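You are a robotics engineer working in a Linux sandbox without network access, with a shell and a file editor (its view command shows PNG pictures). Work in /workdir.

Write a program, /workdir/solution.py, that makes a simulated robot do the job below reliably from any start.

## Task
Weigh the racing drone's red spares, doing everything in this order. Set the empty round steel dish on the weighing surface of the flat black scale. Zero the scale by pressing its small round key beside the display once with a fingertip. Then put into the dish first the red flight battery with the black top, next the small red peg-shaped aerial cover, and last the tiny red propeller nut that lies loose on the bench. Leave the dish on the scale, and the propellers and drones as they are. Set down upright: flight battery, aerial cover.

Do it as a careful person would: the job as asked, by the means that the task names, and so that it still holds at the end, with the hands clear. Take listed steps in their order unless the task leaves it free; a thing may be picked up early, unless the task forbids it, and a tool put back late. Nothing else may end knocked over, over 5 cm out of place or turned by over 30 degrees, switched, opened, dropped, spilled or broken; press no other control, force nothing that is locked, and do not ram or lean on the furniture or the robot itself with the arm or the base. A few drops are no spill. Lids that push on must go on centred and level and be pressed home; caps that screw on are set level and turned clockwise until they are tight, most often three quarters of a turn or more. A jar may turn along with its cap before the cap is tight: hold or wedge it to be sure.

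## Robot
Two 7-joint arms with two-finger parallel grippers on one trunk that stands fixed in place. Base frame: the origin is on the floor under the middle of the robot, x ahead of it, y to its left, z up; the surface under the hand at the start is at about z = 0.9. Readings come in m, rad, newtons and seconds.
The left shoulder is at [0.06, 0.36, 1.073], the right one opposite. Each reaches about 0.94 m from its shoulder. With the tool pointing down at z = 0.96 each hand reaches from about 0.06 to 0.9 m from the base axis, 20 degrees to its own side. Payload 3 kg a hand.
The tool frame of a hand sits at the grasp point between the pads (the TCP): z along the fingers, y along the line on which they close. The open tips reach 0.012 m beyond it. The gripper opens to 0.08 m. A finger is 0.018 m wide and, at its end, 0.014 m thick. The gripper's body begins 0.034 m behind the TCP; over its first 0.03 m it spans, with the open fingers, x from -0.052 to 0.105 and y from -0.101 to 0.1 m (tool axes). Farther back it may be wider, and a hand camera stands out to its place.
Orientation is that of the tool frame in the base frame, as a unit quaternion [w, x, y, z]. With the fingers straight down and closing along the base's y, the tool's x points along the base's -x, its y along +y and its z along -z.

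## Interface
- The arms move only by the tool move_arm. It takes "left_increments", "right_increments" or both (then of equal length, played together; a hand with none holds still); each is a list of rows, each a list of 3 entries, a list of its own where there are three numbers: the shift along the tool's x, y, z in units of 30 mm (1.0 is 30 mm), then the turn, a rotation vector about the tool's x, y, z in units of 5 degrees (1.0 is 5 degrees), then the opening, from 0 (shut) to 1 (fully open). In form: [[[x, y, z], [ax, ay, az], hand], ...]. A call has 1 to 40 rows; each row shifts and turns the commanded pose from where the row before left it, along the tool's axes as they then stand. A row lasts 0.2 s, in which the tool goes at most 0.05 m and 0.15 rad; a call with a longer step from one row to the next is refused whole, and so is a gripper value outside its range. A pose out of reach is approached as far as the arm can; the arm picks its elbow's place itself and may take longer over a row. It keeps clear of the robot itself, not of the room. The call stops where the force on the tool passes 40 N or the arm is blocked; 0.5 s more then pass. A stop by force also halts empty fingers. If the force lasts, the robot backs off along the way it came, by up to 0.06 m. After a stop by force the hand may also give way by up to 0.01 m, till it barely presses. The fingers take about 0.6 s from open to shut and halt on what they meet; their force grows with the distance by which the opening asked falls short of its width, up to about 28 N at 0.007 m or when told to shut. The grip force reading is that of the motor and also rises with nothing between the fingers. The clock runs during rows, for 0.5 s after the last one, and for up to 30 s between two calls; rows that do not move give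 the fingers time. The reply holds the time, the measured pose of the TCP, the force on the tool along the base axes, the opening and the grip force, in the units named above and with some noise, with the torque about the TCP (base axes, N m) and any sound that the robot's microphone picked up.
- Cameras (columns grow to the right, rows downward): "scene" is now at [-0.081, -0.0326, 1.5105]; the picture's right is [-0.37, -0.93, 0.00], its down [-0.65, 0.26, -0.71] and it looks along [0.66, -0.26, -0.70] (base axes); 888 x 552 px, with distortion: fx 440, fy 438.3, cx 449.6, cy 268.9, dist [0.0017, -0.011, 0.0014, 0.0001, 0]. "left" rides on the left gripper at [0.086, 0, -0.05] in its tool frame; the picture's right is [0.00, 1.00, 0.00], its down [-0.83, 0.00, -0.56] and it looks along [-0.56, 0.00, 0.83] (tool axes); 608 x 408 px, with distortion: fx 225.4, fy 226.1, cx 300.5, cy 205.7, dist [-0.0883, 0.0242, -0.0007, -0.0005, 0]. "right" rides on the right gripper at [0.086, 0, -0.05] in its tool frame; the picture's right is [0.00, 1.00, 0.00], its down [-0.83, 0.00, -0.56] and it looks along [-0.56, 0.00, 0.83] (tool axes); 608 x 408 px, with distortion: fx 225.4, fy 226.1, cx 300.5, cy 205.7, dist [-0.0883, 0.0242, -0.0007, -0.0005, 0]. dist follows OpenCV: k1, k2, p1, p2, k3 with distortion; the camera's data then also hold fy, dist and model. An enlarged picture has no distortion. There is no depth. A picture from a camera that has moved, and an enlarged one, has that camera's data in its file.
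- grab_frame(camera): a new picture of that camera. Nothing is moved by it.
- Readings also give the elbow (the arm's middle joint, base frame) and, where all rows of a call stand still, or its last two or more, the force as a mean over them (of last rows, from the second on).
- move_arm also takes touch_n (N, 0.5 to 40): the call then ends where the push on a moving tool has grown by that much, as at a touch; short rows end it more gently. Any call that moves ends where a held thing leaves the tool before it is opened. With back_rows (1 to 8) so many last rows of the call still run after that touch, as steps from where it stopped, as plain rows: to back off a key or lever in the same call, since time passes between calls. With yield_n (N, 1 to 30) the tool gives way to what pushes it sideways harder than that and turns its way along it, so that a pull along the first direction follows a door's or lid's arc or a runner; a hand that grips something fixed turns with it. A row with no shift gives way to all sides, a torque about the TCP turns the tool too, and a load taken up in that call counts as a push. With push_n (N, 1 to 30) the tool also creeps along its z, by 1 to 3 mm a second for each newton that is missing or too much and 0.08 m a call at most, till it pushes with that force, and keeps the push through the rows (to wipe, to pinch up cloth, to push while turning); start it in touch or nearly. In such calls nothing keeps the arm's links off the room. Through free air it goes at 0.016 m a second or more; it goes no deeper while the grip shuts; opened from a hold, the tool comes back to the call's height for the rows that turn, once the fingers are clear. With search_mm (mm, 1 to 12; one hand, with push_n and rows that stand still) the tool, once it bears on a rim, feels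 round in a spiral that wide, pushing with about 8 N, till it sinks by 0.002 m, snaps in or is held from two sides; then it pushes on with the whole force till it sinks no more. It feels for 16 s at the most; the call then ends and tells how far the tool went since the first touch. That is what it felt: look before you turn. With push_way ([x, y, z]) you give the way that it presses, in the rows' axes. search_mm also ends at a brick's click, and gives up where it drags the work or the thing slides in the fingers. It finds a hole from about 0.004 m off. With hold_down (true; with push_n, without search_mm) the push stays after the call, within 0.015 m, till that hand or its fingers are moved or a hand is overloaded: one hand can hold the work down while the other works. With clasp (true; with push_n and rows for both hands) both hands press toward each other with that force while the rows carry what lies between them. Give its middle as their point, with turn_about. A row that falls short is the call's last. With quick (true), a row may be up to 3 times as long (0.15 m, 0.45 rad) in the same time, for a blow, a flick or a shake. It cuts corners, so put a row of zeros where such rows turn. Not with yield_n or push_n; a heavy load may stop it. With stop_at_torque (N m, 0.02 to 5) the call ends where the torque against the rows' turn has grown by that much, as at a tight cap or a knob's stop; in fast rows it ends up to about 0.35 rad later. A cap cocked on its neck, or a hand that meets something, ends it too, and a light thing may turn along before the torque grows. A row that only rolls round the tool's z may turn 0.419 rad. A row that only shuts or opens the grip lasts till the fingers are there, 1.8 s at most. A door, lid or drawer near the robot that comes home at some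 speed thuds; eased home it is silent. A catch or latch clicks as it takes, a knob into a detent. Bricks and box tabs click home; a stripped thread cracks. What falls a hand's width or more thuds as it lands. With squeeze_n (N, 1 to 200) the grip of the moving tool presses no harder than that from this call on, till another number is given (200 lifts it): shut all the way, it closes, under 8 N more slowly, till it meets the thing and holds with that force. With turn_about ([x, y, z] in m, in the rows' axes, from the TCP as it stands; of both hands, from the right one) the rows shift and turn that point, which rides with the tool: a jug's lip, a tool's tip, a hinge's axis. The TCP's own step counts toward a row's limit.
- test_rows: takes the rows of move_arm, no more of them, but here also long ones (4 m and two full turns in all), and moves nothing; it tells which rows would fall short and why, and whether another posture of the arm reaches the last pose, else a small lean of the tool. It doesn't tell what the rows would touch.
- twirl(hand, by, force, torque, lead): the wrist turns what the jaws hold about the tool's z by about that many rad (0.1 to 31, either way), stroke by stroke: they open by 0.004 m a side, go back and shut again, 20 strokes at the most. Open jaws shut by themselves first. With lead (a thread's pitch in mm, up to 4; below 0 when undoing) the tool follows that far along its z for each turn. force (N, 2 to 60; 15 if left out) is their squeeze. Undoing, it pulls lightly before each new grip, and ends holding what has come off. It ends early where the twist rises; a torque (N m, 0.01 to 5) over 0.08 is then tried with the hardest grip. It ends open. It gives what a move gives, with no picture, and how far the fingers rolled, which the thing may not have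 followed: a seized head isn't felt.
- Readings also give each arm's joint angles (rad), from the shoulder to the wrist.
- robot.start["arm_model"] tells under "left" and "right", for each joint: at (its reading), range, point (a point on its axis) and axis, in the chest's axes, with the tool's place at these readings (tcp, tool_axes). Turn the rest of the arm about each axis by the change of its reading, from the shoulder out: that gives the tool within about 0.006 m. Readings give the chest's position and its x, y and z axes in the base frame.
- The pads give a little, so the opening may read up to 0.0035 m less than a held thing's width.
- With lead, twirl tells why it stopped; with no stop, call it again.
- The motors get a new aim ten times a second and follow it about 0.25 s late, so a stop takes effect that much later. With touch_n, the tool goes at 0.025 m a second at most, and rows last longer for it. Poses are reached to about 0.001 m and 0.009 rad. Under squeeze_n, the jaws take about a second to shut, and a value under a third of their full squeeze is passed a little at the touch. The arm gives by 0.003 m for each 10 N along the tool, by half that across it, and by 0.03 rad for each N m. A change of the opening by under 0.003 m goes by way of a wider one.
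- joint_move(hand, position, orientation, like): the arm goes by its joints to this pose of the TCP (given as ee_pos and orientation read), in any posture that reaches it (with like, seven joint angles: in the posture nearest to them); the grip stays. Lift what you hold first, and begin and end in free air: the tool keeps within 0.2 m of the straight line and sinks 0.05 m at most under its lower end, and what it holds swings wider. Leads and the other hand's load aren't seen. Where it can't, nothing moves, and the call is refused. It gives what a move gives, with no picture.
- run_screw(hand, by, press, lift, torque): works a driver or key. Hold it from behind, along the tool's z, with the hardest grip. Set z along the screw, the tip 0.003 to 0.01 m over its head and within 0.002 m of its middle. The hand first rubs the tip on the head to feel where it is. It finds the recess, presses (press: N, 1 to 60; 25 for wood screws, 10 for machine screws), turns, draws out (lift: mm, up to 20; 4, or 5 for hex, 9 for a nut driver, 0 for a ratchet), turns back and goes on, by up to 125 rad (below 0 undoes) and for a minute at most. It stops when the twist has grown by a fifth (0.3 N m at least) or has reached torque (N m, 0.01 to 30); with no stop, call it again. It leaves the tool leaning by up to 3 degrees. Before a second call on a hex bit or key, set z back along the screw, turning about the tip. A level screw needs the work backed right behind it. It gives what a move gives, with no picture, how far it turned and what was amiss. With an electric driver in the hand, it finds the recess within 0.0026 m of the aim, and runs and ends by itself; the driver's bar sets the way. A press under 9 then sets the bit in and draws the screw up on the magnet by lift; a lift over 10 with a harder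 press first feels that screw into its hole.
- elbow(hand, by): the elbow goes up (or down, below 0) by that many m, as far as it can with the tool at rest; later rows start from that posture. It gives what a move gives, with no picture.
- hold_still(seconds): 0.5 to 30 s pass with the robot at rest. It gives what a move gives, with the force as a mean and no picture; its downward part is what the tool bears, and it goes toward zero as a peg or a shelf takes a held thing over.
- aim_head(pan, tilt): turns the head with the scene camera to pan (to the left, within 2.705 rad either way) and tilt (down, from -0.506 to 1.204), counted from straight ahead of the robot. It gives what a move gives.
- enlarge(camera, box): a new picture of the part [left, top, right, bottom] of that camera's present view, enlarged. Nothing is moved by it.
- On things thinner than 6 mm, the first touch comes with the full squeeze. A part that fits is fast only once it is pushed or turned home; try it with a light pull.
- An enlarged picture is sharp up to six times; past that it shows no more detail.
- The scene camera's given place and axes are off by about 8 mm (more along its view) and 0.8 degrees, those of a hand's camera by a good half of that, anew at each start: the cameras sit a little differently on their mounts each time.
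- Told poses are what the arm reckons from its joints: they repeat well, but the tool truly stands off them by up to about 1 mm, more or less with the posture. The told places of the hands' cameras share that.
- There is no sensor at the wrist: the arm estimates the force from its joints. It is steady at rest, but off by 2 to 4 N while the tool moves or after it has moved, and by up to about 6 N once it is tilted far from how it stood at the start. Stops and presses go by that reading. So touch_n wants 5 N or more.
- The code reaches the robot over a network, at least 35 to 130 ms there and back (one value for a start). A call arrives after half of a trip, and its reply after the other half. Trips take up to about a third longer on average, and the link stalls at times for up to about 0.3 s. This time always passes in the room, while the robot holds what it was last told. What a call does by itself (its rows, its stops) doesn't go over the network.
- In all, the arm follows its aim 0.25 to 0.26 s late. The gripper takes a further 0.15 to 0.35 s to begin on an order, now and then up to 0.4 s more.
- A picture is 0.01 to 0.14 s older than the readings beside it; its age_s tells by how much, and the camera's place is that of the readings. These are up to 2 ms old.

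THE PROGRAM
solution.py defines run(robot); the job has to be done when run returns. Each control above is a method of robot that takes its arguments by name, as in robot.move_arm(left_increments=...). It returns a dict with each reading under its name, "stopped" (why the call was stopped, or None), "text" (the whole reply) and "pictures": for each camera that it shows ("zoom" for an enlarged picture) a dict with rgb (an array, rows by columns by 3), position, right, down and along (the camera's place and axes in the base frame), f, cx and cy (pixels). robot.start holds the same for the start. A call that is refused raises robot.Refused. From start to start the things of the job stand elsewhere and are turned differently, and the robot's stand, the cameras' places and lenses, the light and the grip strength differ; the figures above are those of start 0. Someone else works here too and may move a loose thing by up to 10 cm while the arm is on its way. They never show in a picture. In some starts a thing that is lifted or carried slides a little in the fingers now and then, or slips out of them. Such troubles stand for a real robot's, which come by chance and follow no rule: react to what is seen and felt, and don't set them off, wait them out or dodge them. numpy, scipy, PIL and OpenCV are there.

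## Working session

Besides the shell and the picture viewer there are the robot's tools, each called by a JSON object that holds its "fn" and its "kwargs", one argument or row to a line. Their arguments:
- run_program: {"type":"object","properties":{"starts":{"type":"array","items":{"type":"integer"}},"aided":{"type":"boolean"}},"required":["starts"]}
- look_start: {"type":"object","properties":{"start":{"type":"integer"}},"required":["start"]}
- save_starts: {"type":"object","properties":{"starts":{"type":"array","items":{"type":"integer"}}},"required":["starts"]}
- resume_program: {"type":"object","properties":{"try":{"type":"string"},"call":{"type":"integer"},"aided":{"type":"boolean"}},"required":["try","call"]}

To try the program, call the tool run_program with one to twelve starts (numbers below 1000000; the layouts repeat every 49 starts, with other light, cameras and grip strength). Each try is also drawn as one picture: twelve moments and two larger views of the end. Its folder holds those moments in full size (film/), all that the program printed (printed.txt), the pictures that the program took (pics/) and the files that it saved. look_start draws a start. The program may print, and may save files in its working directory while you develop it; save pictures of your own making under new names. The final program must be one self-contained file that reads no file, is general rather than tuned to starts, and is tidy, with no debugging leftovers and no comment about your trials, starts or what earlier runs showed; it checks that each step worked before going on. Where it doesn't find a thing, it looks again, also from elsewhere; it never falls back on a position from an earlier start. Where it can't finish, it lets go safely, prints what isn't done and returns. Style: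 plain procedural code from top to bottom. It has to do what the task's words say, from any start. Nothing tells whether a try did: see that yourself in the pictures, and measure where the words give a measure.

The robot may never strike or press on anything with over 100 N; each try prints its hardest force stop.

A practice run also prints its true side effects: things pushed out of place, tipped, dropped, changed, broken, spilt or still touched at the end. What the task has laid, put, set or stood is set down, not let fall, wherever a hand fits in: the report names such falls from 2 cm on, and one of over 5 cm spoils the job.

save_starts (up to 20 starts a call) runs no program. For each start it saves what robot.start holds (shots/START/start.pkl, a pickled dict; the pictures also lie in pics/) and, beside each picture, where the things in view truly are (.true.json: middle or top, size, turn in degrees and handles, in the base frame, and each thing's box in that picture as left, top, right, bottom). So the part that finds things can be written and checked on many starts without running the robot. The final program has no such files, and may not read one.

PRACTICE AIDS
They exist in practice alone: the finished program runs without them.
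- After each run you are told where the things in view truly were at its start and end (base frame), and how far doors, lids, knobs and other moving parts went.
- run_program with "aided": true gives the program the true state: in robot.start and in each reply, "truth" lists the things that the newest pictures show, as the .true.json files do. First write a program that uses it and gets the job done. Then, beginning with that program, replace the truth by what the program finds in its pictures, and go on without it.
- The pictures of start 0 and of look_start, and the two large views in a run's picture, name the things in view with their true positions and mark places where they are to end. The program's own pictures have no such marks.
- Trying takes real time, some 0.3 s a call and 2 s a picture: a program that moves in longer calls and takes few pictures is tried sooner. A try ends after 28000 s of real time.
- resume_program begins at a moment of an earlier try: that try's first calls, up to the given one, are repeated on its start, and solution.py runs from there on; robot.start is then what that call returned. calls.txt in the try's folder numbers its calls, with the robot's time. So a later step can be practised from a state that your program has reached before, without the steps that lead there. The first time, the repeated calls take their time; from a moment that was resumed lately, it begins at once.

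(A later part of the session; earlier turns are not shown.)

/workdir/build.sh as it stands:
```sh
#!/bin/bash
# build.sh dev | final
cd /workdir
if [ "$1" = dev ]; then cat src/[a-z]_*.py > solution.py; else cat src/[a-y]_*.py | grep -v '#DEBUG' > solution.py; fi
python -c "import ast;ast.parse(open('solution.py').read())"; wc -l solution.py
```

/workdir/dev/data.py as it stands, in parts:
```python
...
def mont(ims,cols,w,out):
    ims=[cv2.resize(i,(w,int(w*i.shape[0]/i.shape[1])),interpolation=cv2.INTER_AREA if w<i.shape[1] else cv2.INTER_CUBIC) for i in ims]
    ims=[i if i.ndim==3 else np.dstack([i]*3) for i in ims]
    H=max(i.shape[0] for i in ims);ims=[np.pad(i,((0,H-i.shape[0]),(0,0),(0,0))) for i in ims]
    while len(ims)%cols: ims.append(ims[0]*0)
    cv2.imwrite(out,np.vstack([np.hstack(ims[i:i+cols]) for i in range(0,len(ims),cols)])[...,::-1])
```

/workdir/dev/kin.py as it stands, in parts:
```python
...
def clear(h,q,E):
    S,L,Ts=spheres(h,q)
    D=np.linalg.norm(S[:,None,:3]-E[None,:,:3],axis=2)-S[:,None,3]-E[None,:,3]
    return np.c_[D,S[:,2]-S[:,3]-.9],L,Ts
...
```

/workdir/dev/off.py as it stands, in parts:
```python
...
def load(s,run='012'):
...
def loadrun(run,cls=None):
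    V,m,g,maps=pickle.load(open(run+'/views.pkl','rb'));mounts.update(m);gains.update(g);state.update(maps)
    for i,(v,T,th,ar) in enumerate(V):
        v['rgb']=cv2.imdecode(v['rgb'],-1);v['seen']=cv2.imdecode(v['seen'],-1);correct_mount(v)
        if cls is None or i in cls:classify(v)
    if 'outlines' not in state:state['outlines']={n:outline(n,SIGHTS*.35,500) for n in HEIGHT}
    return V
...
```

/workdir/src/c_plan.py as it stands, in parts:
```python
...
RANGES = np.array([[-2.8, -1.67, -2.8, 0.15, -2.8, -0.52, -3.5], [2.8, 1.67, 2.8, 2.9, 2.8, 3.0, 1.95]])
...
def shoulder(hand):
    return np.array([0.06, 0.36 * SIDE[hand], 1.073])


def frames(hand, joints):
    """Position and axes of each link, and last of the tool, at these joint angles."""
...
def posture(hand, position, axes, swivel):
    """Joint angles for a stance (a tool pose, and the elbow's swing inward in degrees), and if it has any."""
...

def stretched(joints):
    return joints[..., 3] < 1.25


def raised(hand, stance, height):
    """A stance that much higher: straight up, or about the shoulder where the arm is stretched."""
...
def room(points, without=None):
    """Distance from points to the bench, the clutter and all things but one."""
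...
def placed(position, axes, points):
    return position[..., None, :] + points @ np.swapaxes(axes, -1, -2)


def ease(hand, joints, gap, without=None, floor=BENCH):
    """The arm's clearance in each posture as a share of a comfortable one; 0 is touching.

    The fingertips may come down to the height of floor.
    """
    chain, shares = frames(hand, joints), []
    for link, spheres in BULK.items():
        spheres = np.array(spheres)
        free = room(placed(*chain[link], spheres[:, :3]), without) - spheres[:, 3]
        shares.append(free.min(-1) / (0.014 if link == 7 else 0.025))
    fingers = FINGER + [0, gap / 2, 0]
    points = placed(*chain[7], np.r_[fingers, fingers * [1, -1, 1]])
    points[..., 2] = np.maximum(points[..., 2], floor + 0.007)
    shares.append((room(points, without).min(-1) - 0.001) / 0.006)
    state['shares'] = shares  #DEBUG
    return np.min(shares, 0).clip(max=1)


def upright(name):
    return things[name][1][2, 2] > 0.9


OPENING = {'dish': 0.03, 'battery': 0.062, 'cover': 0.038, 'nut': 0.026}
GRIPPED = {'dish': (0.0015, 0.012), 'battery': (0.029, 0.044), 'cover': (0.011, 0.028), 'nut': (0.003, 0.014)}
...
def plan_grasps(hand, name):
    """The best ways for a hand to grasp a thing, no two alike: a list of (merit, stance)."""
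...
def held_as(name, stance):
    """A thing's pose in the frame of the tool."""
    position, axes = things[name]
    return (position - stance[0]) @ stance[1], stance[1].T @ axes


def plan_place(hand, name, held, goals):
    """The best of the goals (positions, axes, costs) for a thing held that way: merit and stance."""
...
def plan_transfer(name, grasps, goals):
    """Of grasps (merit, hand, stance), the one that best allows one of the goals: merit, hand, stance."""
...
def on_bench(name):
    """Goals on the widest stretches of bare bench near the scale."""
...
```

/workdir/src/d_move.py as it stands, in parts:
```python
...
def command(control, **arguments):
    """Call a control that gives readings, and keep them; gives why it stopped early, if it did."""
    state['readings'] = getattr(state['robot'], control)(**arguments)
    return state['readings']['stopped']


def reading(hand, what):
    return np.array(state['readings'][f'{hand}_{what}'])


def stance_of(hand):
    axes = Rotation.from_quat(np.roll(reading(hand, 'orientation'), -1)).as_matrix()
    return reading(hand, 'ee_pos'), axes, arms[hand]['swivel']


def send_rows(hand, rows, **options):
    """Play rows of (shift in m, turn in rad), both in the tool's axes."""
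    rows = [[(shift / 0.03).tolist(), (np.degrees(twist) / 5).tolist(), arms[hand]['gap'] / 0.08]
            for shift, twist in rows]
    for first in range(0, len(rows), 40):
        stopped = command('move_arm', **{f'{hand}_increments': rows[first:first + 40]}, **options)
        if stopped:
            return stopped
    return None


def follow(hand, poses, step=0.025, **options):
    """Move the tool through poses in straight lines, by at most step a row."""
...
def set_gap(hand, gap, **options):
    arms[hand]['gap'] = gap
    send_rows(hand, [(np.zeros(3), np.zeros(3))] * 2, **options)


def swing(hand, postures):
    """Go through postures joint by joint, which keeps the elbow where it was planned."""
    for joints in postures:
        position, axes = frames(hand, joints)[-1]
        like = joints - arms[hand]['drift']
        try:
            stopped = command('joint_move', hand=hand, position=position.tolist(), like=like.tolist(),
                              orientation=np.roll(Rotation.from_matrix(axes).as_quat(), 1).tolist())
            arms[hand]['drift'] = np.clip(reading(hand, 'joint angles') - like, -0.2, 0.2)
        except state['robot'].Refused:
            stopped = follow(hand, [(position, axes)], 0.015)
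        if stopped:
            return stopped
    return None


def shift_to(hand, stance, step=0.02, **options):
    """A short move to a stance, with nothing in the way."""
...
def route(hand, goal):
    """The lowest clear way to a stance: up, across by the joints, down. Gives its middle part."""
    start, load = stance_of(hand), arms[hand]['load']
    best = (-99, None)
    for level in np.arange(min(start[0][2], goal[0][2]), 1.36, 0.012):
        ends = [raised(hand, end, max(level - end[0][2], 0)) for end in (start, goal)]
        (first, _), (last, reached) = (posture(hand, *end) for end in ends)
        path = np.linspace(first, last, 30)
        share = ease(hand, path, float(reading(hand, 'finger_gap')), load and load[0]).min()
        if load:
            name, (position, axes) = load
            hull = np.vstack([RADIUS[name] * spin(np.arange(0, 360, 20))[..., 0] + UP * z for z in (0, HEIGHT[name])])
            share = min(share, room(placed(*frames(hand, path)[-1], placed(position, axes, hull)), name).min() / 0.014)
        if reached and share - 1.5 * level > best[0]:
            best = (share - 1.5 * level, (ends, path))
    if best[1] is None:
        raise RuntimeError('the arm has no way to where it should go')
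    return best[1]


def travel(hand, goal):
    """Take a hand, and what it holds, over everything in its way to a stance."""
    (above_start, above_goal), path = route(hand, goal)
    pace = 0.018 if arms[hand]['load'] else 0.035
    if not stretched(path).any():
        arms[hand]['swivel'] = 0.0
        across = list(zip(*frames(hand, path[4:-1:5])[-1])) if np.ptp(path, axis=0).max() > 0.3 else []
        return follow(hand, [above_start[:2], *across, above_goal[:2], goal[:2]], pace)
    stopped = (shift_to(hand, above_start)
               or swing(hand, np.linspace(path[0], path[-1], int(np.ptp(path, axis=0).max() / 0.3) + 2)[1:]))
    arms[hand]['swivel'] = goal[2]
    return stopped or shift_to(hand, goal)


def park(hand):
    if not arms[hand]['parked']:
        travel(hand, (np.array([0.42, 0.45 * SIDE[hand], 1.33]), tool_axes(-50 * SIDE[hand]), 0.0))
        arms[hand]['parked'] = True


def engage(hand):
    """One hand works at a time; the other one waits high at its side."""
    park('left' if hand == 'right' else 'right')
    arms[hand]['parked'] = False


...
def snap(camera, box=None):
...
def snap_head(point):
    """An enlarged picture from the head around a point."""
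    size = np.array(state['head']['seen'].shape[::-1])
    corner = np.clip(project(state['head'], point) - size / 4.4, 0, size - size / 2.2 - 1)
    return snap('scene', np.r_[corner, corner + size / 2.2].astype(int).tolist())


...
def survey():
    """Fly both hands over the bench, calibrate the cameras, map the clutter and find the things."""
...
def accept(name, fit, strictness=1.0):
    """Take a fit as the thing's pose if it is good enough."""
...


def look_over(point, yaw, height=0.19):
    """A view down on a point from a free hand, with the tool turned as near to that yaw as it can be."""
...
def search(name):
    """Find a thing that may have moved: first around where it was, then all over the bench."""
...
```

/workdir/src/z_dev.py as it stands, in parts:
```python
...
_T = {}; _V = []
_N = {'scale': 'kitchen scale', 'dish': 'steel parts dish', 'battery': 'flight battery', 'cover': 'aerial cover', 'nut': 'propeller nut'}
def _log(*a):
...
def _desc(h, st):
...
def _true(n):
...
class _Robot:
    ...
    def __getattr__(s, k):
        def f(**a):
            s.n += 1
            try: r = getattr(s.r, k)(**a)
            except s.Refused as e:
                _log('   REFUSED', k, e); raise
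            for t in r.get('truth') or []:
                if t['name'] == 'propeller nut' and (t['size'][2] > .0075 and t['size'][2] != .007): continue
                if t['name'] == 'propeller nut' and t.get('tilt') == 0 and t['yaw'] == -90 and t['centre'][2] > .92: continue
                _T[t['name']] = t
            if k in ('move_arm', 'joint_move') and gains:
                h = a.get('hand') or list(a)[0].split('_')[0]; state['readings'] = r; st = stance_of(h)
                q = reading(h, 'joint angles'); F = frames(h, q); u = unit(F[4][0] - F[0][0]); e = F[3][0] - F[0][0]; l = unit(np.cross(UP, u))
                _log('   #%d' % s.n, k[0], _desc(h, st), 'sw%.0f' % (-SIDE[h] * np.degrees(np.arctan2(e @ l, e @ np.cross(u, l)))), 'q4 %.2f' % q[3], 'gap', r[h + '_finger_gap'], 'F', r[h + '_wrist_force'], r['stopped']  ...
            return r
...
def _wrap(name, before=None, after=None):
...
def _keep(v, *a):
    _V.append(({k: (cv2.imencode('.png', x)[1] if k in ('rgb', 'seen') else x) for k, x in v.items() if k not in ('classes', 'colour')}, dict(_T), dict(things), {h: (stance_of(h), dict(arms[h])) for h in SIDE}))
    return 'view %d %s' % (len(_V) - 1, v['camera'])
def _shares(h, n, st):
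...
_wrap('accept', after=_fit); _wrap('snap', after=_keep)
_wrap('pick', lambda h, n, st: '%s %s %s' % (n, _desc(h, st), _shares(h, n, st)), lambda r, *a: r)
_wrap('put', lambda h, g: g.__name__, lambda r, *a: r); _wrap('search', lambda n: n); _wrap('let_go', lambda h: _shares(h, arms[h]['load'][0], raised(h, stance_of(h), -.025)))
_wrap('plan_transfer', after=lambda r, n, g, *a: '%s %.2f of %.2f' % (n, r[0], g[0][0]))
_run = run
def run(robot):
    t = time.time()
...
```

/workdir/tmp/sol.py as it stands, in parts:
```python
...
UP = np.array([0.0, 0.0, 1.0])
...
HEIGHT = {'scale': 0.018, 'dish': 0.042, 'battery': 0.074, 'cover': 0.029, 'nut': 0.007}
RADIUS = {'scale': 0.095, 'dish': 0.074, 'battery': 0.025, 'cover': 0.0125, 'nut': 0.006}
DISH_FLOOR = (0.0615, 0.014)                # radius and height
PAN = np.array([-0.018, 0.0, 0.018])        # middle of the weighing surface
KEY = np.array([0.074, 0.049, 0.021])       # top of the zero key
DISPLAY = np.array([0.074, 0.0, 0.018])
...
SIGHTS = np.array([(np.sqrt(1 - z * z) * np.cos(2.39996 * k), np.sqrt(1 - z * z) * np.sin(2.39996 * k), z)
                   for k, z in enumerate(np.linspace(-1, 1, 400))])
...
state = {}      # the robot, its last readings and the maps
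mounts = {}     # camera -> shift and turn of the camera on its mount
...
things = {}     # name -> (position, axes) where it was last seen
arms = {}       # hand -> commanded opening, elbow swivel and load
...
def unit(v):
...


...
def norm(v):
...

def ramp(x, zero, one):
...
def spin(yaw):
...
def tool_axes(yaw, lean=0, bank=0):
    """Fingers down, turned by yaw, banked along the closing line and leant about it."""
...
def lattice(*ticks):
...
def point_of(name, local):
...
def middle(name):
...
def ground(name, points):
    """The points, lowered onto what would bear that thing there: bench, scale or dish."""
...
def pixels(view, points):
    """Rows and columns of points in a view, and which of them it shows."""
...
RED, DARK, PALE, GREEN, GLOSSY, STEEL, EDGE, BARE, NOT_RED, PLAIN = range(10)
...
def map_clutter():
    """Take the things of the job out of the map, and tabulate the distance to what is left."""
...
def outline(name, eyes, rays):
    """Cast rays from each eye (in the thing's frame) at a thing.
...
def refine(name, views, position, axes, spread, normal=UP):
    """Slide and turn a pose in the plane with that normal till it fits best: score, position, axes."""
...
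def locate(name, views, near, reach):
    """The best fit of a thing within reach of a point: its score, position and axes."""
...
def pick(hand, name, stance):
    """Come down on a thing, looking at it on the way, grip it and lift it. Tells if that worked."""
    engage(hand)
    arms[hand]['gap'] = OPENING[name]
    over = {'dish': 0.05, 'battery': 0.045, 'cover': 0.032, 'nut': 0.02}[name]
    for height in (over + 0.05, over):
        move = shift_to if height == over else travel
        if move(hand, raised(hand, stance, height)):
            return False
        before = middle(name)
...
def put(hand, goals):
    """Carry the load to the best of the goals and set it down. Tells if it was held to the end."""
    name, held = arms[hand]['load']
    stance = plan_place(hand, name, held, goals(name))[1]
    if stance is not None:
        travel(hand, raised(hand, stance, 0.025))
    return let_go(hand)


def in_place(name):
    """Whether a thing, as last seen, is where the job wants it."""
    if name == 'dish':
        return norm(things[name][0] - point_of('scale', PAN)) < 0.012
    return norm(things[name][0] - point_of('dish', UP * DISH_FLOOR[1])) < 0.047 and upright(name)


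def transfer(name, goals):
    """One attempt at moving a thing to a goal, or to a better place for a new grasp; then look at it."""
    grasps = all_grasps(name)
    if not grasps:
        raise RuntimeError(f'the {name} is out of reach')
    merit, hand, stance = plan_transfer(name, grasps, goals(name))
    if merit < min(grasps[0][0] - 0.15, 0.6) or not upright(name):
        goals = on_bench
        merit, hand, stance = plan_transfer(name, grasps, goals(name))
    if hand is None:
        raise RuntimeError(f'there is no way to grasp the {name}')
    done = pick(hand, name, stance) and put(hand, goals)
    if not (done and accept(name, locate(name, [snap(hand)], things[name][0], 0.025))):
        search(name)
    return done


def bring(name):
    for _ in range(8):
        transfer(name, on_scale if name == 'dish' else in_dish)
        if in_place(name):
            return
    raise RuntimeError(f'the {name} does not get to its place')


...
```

View /workdir/tmp/a.png

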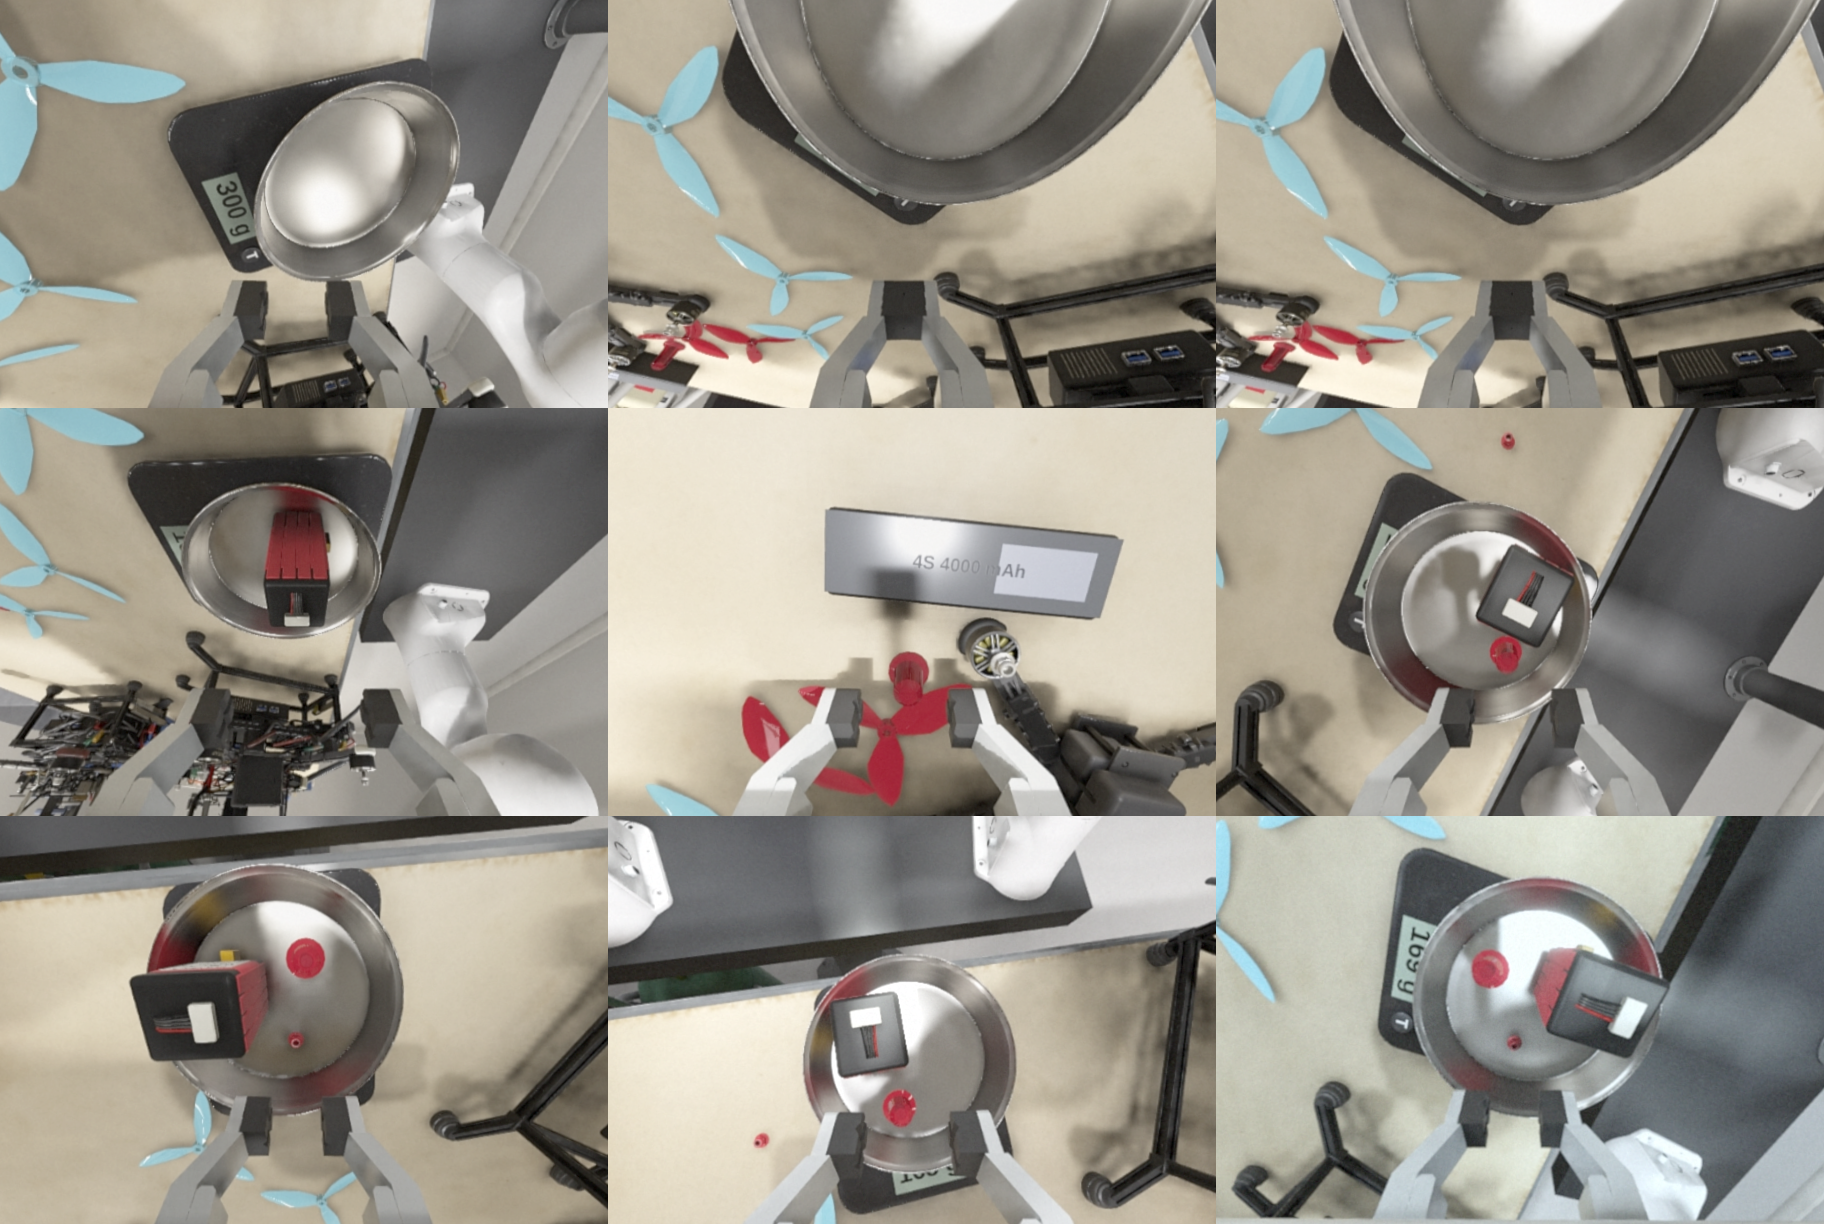

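```bash
cd /workdir && cat > src/e_job.py <<'E'
# ---------------------------------------------------------------- picking and placing

def all_grasps(name):
    grasps = [(merit - 0.1 * (hand == 'left'), hand, stance)
              for hand in SIDE for merit, stance in plan_grasps(hand, name)]
    if not grasps:
        raise RuntimeError(f'the {name} is out of reach')
    return sorted(grasps, key=lambda grasp: -grasp[0])


def pick(hand, name, stance, strictness):
    """Come down on a thing, looking at it on the way, grip it and lift it. Tells if that worked."""
    engage(hand)
    arms[hand]['gap'] = OPENING[name]
    over = {'dish': 0.05, 'battery': 0.045, 'cover': 0.032, 'nut': 0.02}[name]
    if not travel(hand, raised(hand, stance, over + 0.05)):
        return False
    for height in (over, 0):
        before = middle(name)
        if not accept(name, refine(name, [snap(hand)], *things[name], 0.003), strictness):
            return False
        if norm(middle(name) - before) > 0.008:
            return False
        stance = (stance[0] + middle(name) - before, *stance[1:])
        shift_to(hand, raised(hand, stance, height), 0.005, touch_n=9)
    if arrived(hand, stance):
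        set_gap(hand, 0.0)
    if arms[hand]['gap'] or not gripping(hand, name):
        set_gap(hand, OPENING[name])
        shift_to(hand, raised(hand, stance, over))
        return False
    position, axes = held_as(name, stance_of(hand))
    if name != 'dish':
        position[1] -= (position - axes[:, 2] * (position @ axes[:, 2]))[1]     # the fingers centre it
    arms[hand]['load'] = (name, (position, axes))
    draw_out(hand, name)
    shift_to(hand, raised(hand, stance_of(hand), 0.02), 0.008)
    return still_held(hand)


def draw_out(hand, name):
    """Slide the load out from under whatever overhangs it, such as a propeller's blade."""
    position, axes, swivel = stance_of(hand)
    far, yaws = lattice(np.arange(0, 0.04, 0.005), range(0, 360, 20)).T
    shifts = far[:, None] * spin(yaws)[..., 0]
    points = point_of(name, hull(name)) + UP * 0.015
    if room(points + UP * 0.02, name).min() < 0.008:
        joints, reached = posture(hand, position + shifts, axes, np.full(len(shifts), swivel))
        merit = (ramp(room(points + shifts[:, None], name).min(1), 0, 0.014)
                 + ease(hand, joints, OPENING[name], name) - 8 * far - 9 * ~reached)
        shift = shifts[merit.argmax()]
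        for share in (0, 1):
            shift_to(hand, (position + share * shift + UP * 0.002, axes, swivel), 0.005)


def let_go(hand):
    """Lower the load till it is borne, open the fingers and rise clear. Tells if it was held till then."""
    name = arms[hand]['load'][0]
    snap(hand), snap_head(middle(name))  #DEBUG
    for _ in range(4):
        position, axes, _ = stance_of(hand)
        drop = point_of(name, hull(name))[:, 2].min() - ground(name, middle(name))[2]
        touched = follow(hand, [(position - UP * (max(drop, 0) + 0.008), axes)], 0.002, touch_n=6)
        if not still_held(hand):
            return False
        if touched and position[2] - stance_of(hand)[0][2] > drop - 0.016:
            break
    set_gap(hand, float(reading(hand, 'finger_gap')) + 0.006)
    set_gap(hand, OPENING[name] - 0.004)
    arms[hand]['load'] = None
    position, axes = things[name]
    things[name] = (ground(name, position), spin(np.degrees(np.arctan2(axes[1, 0], axes[0, 0]))))
    shift_to(hand, raised(hand, stance_of(hand), 0.08), 0.01)
    return True


def put(hand, goals):
    """Carry the load to the best of the goals and set it down. Tells if it was held to the end."""
    name, held = arms[hand]['load']
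    stance = plan_place(hand, name, held, goals(name))[1] or plan_place(hand, name, held, on_bench(name))[1]
    if stance:
        travel(hand, raised(hand, stance, 0.025))
    return still_held(hand) and let_go(hand)


def transfer(name, goals, strictness):
    """One attempt at moving a thing to a goal, or to a better place for a new grasp; then look at it."""
    grasps = all_grasps(name)
    merit, hand, stance = plan_transfer(name, grasps, goals(name))
    if merit < min(grasps[0][0] - 0.15, 0.6) or not upright(name):
        goals = on_bench
        merit, hand, stance = plan_transfer(name, grasps, goals(name))
    if hand is None:
        raise RuntimeError(f'there is no way to grasp the {name}')
    done = pick(hand, name, stance, strictness) and put(hand, goals)
    if not (done and accept(name, locate(name, [snap(hand)], things[name][0], 0.025))):
        search(name)
    return done


def in_place(name):
    """Whether a thing, as last seen, is where the job wants it."""
    if name == 'dish':
        return norm(things[name][0] - point_of('scale', PAN)) < 0.014
    inside = norm(things[name][0] - point_of('dish', UP * DISH_FLOOR[1])) < DISH_FLOOR[0] - RADIUS[name] / 2
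    return inside and upright(name)


def bring(name, goals):
    """Move a thing to one of the goals. Where it is found again unmoved, a poorer close look will do."""
    strictness = 0.75
    for _ in range(8):
        before = middle(name)
        done = transfer(name, goals, strictness)
        if (done and upright(name)) if goals is on_bench else in_place(name):
            return
        strictness = strictness - 0.3 if norm(middle(name) - before) < 0.005 else 0.75
    raise RuntimeError(f'the {name} does not get to its place')


def cut_off(name):
    """Whether the dish and the battery, once on the scale, would be in the arm's way to a thing."""
    now, actual = all_grasps(name)[0][0], dict(things)
    for other, goals in (('dish', on_scale), ('battery', in_dish)):
        spots, axes, costs = goals(other)
        things[other] = (spots[costs.argmin()], axes[0])
    later = all_grasps(name)[0][0]
    things.update(actual)
    state['cut'] = now, later  #DEBUG
    return later < now - 0.15


# ---------------------------------------------------------------- the scale

def check_scale():
    """Look at the scale and the dish from over the display; gives that view."""
    view = look_over(point_of('scale', DISPLAY), 150)
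    for name in ('scale', 'dish'):
        if not accept(name, locate(name, [view], things[name][0], 0.025)):
            search(name)
    return view


def shows_zero(view):
    """Whether the writing on the display is as short as one figure and the unit."""
    step = 0.0005
    across, along = np.arange(-0.018, 0.018, step), np.arange(-0.036, 0.036, step)
    row, column, _ = pixels(view, point_of('scale', DISPLAY + lattice(across, along, [0])))
    green = (view['classes'][row, column, GREEN] > 128).reshape(len(across), -1)
    light = view['colour'][row, column, 1].reshape(green.shape)
    green = ndimage.binary_opening(green).astype(np.uint8)
    if green.mean() < 0.15:
        return False
    face = cv2.fillConvexPoly(green.copy(), cv2.convexHull(cv2.findNonZero(green)), 1)
    ink = ndimage.binary_erosion(face, iterations=4) & (light < 0.72 * np.median(light[green > 0]))
    written = np.flatnonzero(ink.sum(0) > 2)
    state['ink'] = light, ink, len(written) and np.ptp(written) * step  #DEBUG
    return len(written) > 0 and 0.015 < np.ptp(written) * step < 0.028


def press_key():
    """Press the zero key with the shut fingertips, turned for the most room. Tells if it clicked."""
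    yaws = np.arange(-180.0, 180, 5)
    position, axes, options = point_of('scale', KEY) + UP * 0.012, tool_axes(yaws), []
    for hand in SIDE:
        joints, reached = posture(hand, position, axes, 0 * yaws)
        merit = (ease(hand, joints, 0.0, 'scale') - 9 * ~reached - 0.1 * (hand == 'left')
                 - 0.02 * abs(joints[:, 6] - RANGES[:, 6].mean()))
        options.append((merit.max(), hand, (position, axes[merit.argmax()], 0.0)))
    _, hand, stance = max(options, key=lambda option: option[0])
    engage(hand)
    arms[hand]['gap'] = 0.0
    if not travel(hand, raised(hand, stance, 0.06)):
        return False
    shift_to(hand, raised(hand, stance, 0.012))
    follow(hand, [(stance[0] - UP * 0.006, stance[1])], 0.002, touch_n=7)
    clicked = 'click' in state['readings']['text']
    shift_to(hand, raised(hand, stance, 0.06))
    return clicked


def zero_scale():
    """Press the key with the dish in its place; a press that took is never repeated."""
    for _ in range(4):
        check_scale()
        if not in_place('dish'):
            bring('dish', on_scale)
            continue
        clicked = press_key()
        if shows_zero(check_scale()):
            return
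        if clicked:
            print('The key clicked, but zero could not be read on the display.')
            return
    raise RuntimeError('the zero key does not respond')


# ---------------------------------------------------------------- the job

def check_result():
    """Look into the dish from three sides, and say what is not in its place."""
    views = [look_over(things['dish'][0], yaw, 0.22) for yaw in (170, 90, 10)]
    for name in ('dish', 'battery', 'cover', 'nut'):
        if not (accept(name, locate(name, views, things[name][0], 0.03), 0.7) and in_place(name)):
            print(f'Not done: the {name} is not seen in its place.')


def run(robot):
    state.update(robot=robot, readings=robot.start,
                 outlines={name: outline(name, 0.35 * SIGHTS, 500) for name in HEIGHT})
    mounts.update({camera: np.zeros(6) for camera in ('scene', 'left', 'right')})
    arms.update({hand: {'gap': 0.08, 'swivel': 0.0, 'drift': 0.0, 'load': None, 'parked': True} for hand in SIDE})
    to_do = ['dish onto the scale', 'zeroing', 'battery into the dish', 'cover into the dish', 'nut into the dish']
    try:
        survey()
        if cut_off('cover'):
            bring('cover', on_bench)
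        bring('dish', on_scale)
        to_do.pop(0)
        zero_scale()
        to_do.pop(0)
        for name in ('battery', 'cover', 'nut'):
            bring(name, in_dish)
            to_do.pop(0)
        check_result()
    except (RuntimeError, robot.Refused) as trouble:
        print(f'Stopped because {trouble}. Not done: {", ".join(to_do) or "the last check"}.')
    for hand in SIDE:
        if still_held(hand):
            put(hand, on_bench)
        park(hand)


E
python - <<'E'
import re
p='src/d_move.py';s=open(p).read()
s=s.replace('''def send_rows(hand''','''def arrived(hand, stance):
    return norm(stance_of(hand)[0] - stance[0]) < 0.004


def gripping(hand, name):
    least, most = GRIPPED[name]
    return least < reading(hand, 'finger_gap') < most


def still_held(hand):
    """Note where the load is now, if there is one, and tell if the fingers still have it."""
    if arms[hand]['load']:
        name, (position, axes) = arms[hand]['load']
        tool, tool_turn, _ = stance_of(hand)
        things[name] = (tool + tool_turn @ position, tool_turn @ axes)
        if not gripping(hand, name):
            print(f'The {name} slipped from the fingers.')
            arms[hand]['load'] = None
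    return arms[hand]['load'] is not None


def send_rows(hand''')
s=s.replace('''            name, (position, axes) = load
            hull = np.vstack([RADIUS[name] * spin(np.arange(0, 360, 20))[..., 0] + UP * z for z in (0, HEIGHT[name])])
            share = min(share, room(placed(*frames(hand, path)[-1], placed(position, axes, hull)), name).min() / 0.014)
''','''            swept = placed(*frames(hand, path)[-1], placed(*load[1], hull(load[0])))
            share = min(share, room(swept, load[0]).min() / 0.014)
''')
a=s.index('def travel');b=s.index('def park')
s=s[:a]+'''def travel(hand, goal):
    """Take a hand, and what it holds, over everything in its way to a stance. Tells if both got there."""
    loaded = arms[hand]['load'] is not None
    for _ in range(3):
        (above_start, above_goal), path = route(hand, goal)
        sweep = np.ptp(path, axis=0).max()
        if not stretched(path).any():
            arms[hand]['swivel'] = 0.0
            across = list(zip(*frames(hand, path[4:-1:5])[-1])) if sweep > 0.3 else []
            follow(hand, [above_start[:2], *across, above_goal[:2], goal[:2]], 0.018 if loaded else 0.035)
        elif not (shift_to(hand, above_start) or swing(hand, np.linspace(path[0], path[-1], int(sweep / 0.3) + 2)[1:])):
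            shift_to(hand, goal)
        if loaded and not still_held(hand):
            return False
        if arrived(hand, goal):
            return True
    return False


'''+s[b:]
s=s.replace('''            stopped = follow(hand, [(position, axes)], 0.015)
        if stopped:''','''            stopped = follow(hand, [(position, axes)], 0.015)
        arms[hand]['swivel'] = swivel_of(hand, joints)
        if stopped:''')
open(p,'w').write(s)
p='src/c_plan.py';s=open(p).read()
s=s.replace('''def stretched(joints)''','''def swivel_of(hand, joints):
    elbow, wrist = (link[0] - shoulder(hand) for link in frames(hand, joints)[3:5])
    leftward = unit(np.cross(UP, wrist))
    return -SIDE[hand] * np.degrees(np.arctan2(elbow @ leftward, elbow @ np.cross(unit(wrist), leftward)))


def stretched(joints)''')
s=s.replace('''    return np.min(shares, 0).clip(max=1)
''','''    return np.interp(np.min(shares, 0), (-9, 0, 0.5, 1), (-18, -0.5, 0.5, 1))
''')
s=s.replace("The arm's clearance in each posture as a share of a comfortable one; 0 is touching.","A mark for the arm's clearance in each posture: 1 is comfortable, -0.5 is touching.")
s=s.replace('''def upright(name)''','''def hull(name):
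    """Points around a thing, in its own frame."""
    yaws, levels = lattice(range(0, 360, 15), (0, 0.5, 1)).T
    return RADIUS[name] * spin(yaws)[..., 0] + HEIGHT[name] * levels[:, None] * UP


def upright(name)''')
open(p,'w').write(s)
p='src/z_dev.py';s=open(p).read()
s=s.replace("lambda h, n, st: '%s %s %s' % (n, _desc(h, st), _shares(h, n, st))","lambda h, n, st, k: '%s %s %s' % (n, _desc(h, st), _shares(h, n, st))")
s=s.replace("_run = run\n","""_wrap('cut_off', after=lambda r, n: (r, np.round(state['cut'], 2))); _wrap('shows_zero', after=lambda r, v: (r, state.get('ink', [0])[-1])); _wrap('press_key', after=lambda r: r)
_wrap('travel', after=lambda r, h, g: 'ok' if r else 'FAILED ' + _desc(h, g))
_run = run
""")
s=s.replace("""    return 'view %d %s' % (len(_V) - 1, v['camera'])""","""    held = [arms[h]['load'][0] for h in SIDE if arms[h]['load'] and h == v['camera']]
    if held: _log('HELD', held[0], middle(held[0]), _true(held[0]))
    return 'view %d %s' % (len(_V) - 1, v['camera'])""")
s=s.replace("""                if t['name'] == 'propeller nut' and t.get('tilt') == 0 and t['yaw'] == -90 and t['centre'][2] > .92: continue
                _T[t['name']] = t""","""                if t['name'] == 'propeller nut' and t['centre'][2] > .92 and (not things or abs(t['centre'][1] - things['scale'][0][1]) > .1): continue
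                o = _T.get(t['name'])
                if o and t['name'] in _N.values() and norm(np.subtract(o['centre'], t['centre'])) > .004: _log('SHIFT', t['name'], o['centre'], t['centre'], t.get('tilt'))
                _T[t['name']] = t""")
s=s.replace("(not things or abs","('scale' not in things or abs")
open(p,'w').write(s)
E
cat > dev/v1.py <<'E'
from off import *
V=loadrun('runs/013_start5');ims=[]
for i in (4,6,7,18,21,32):
    things.update(V[35][2]);state.pop('ink',0)
    r=shows_zero(V[i][0]);print(i,r,state.get('ink',[0])[-1])
    if 'ink' in state: ims+=[state['ink'][0].clip(0,255).astype(np.uint8),state['ink'][1].astype(np.uint8)*255]
mont(ims,4,300,'tmp/a.png')
things.update(V[30][2]);map_clutter();print(cut_off('cover'),state['cut'])
E
python dev/v1.py; ./build.sh dev
```

```text
4 False 0.0305
6 False 0.045
7 False 0.045
18 False 0.029500000000000002
21 True 0.027
32 False 0.05
False (np.float64(0.802264679111479), np.float64(0.7416989345229882))
1278 solution.py
```

View /workdir/tmp/a.png

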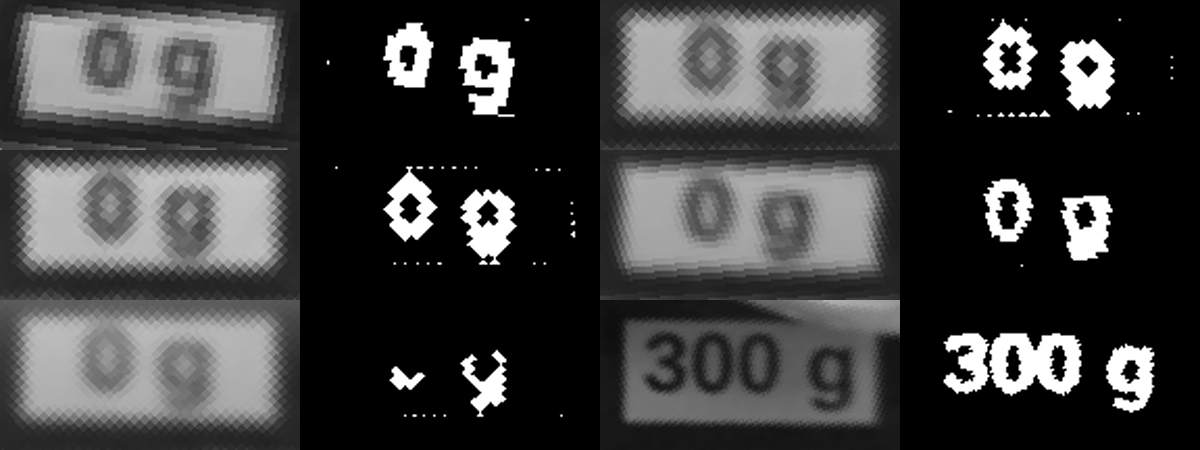

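```bash
cd /workdir && python - <<'E'
p='src/e_job.py';s=open(p).read()
s=s.replace("iterations=4) & (light < 0.72","iterations=6) & (light < 0.78").replace("np.flatnonzero(ink.sum(0) > 2)","np.flatnonzero(ndimage.binary_opening(ink).sum(0) > 2)").replace("0.015 < np.ptp(written) * step < 0.028","0.022 < np.ptp(written) * step < 0.036")
open(p,'w').write(s)
E
python dev/v1.py; ./build.sh dev
cat > dev/sum.sh <<'E'
#!/bin/bash
# brief digest of logs
for d in "$@"; do echo "== $d"; grep -E 'False|FAILED|search|pick [a-z]|on_bench|let_go|REFUSED|cut_off|shows_zero|left the tool|blocked|Trace|real|thud' $d/log.txt | sed -E 's/ +/ /g; s/TRUE/T/; s/z\[0\. 0\. 1\.\]//' | cut -c1-170; done
E
chmod +x dev/sum.sh
```

```text
4 True 0.031
6 True 0.031
7 True 0.031
18 True 0.03
21 True 0.029500000000000002
32 False 0.05
False (np.float64(0.802264679111479), np.float64(0.7416989345229882))
1278 solution.py
```

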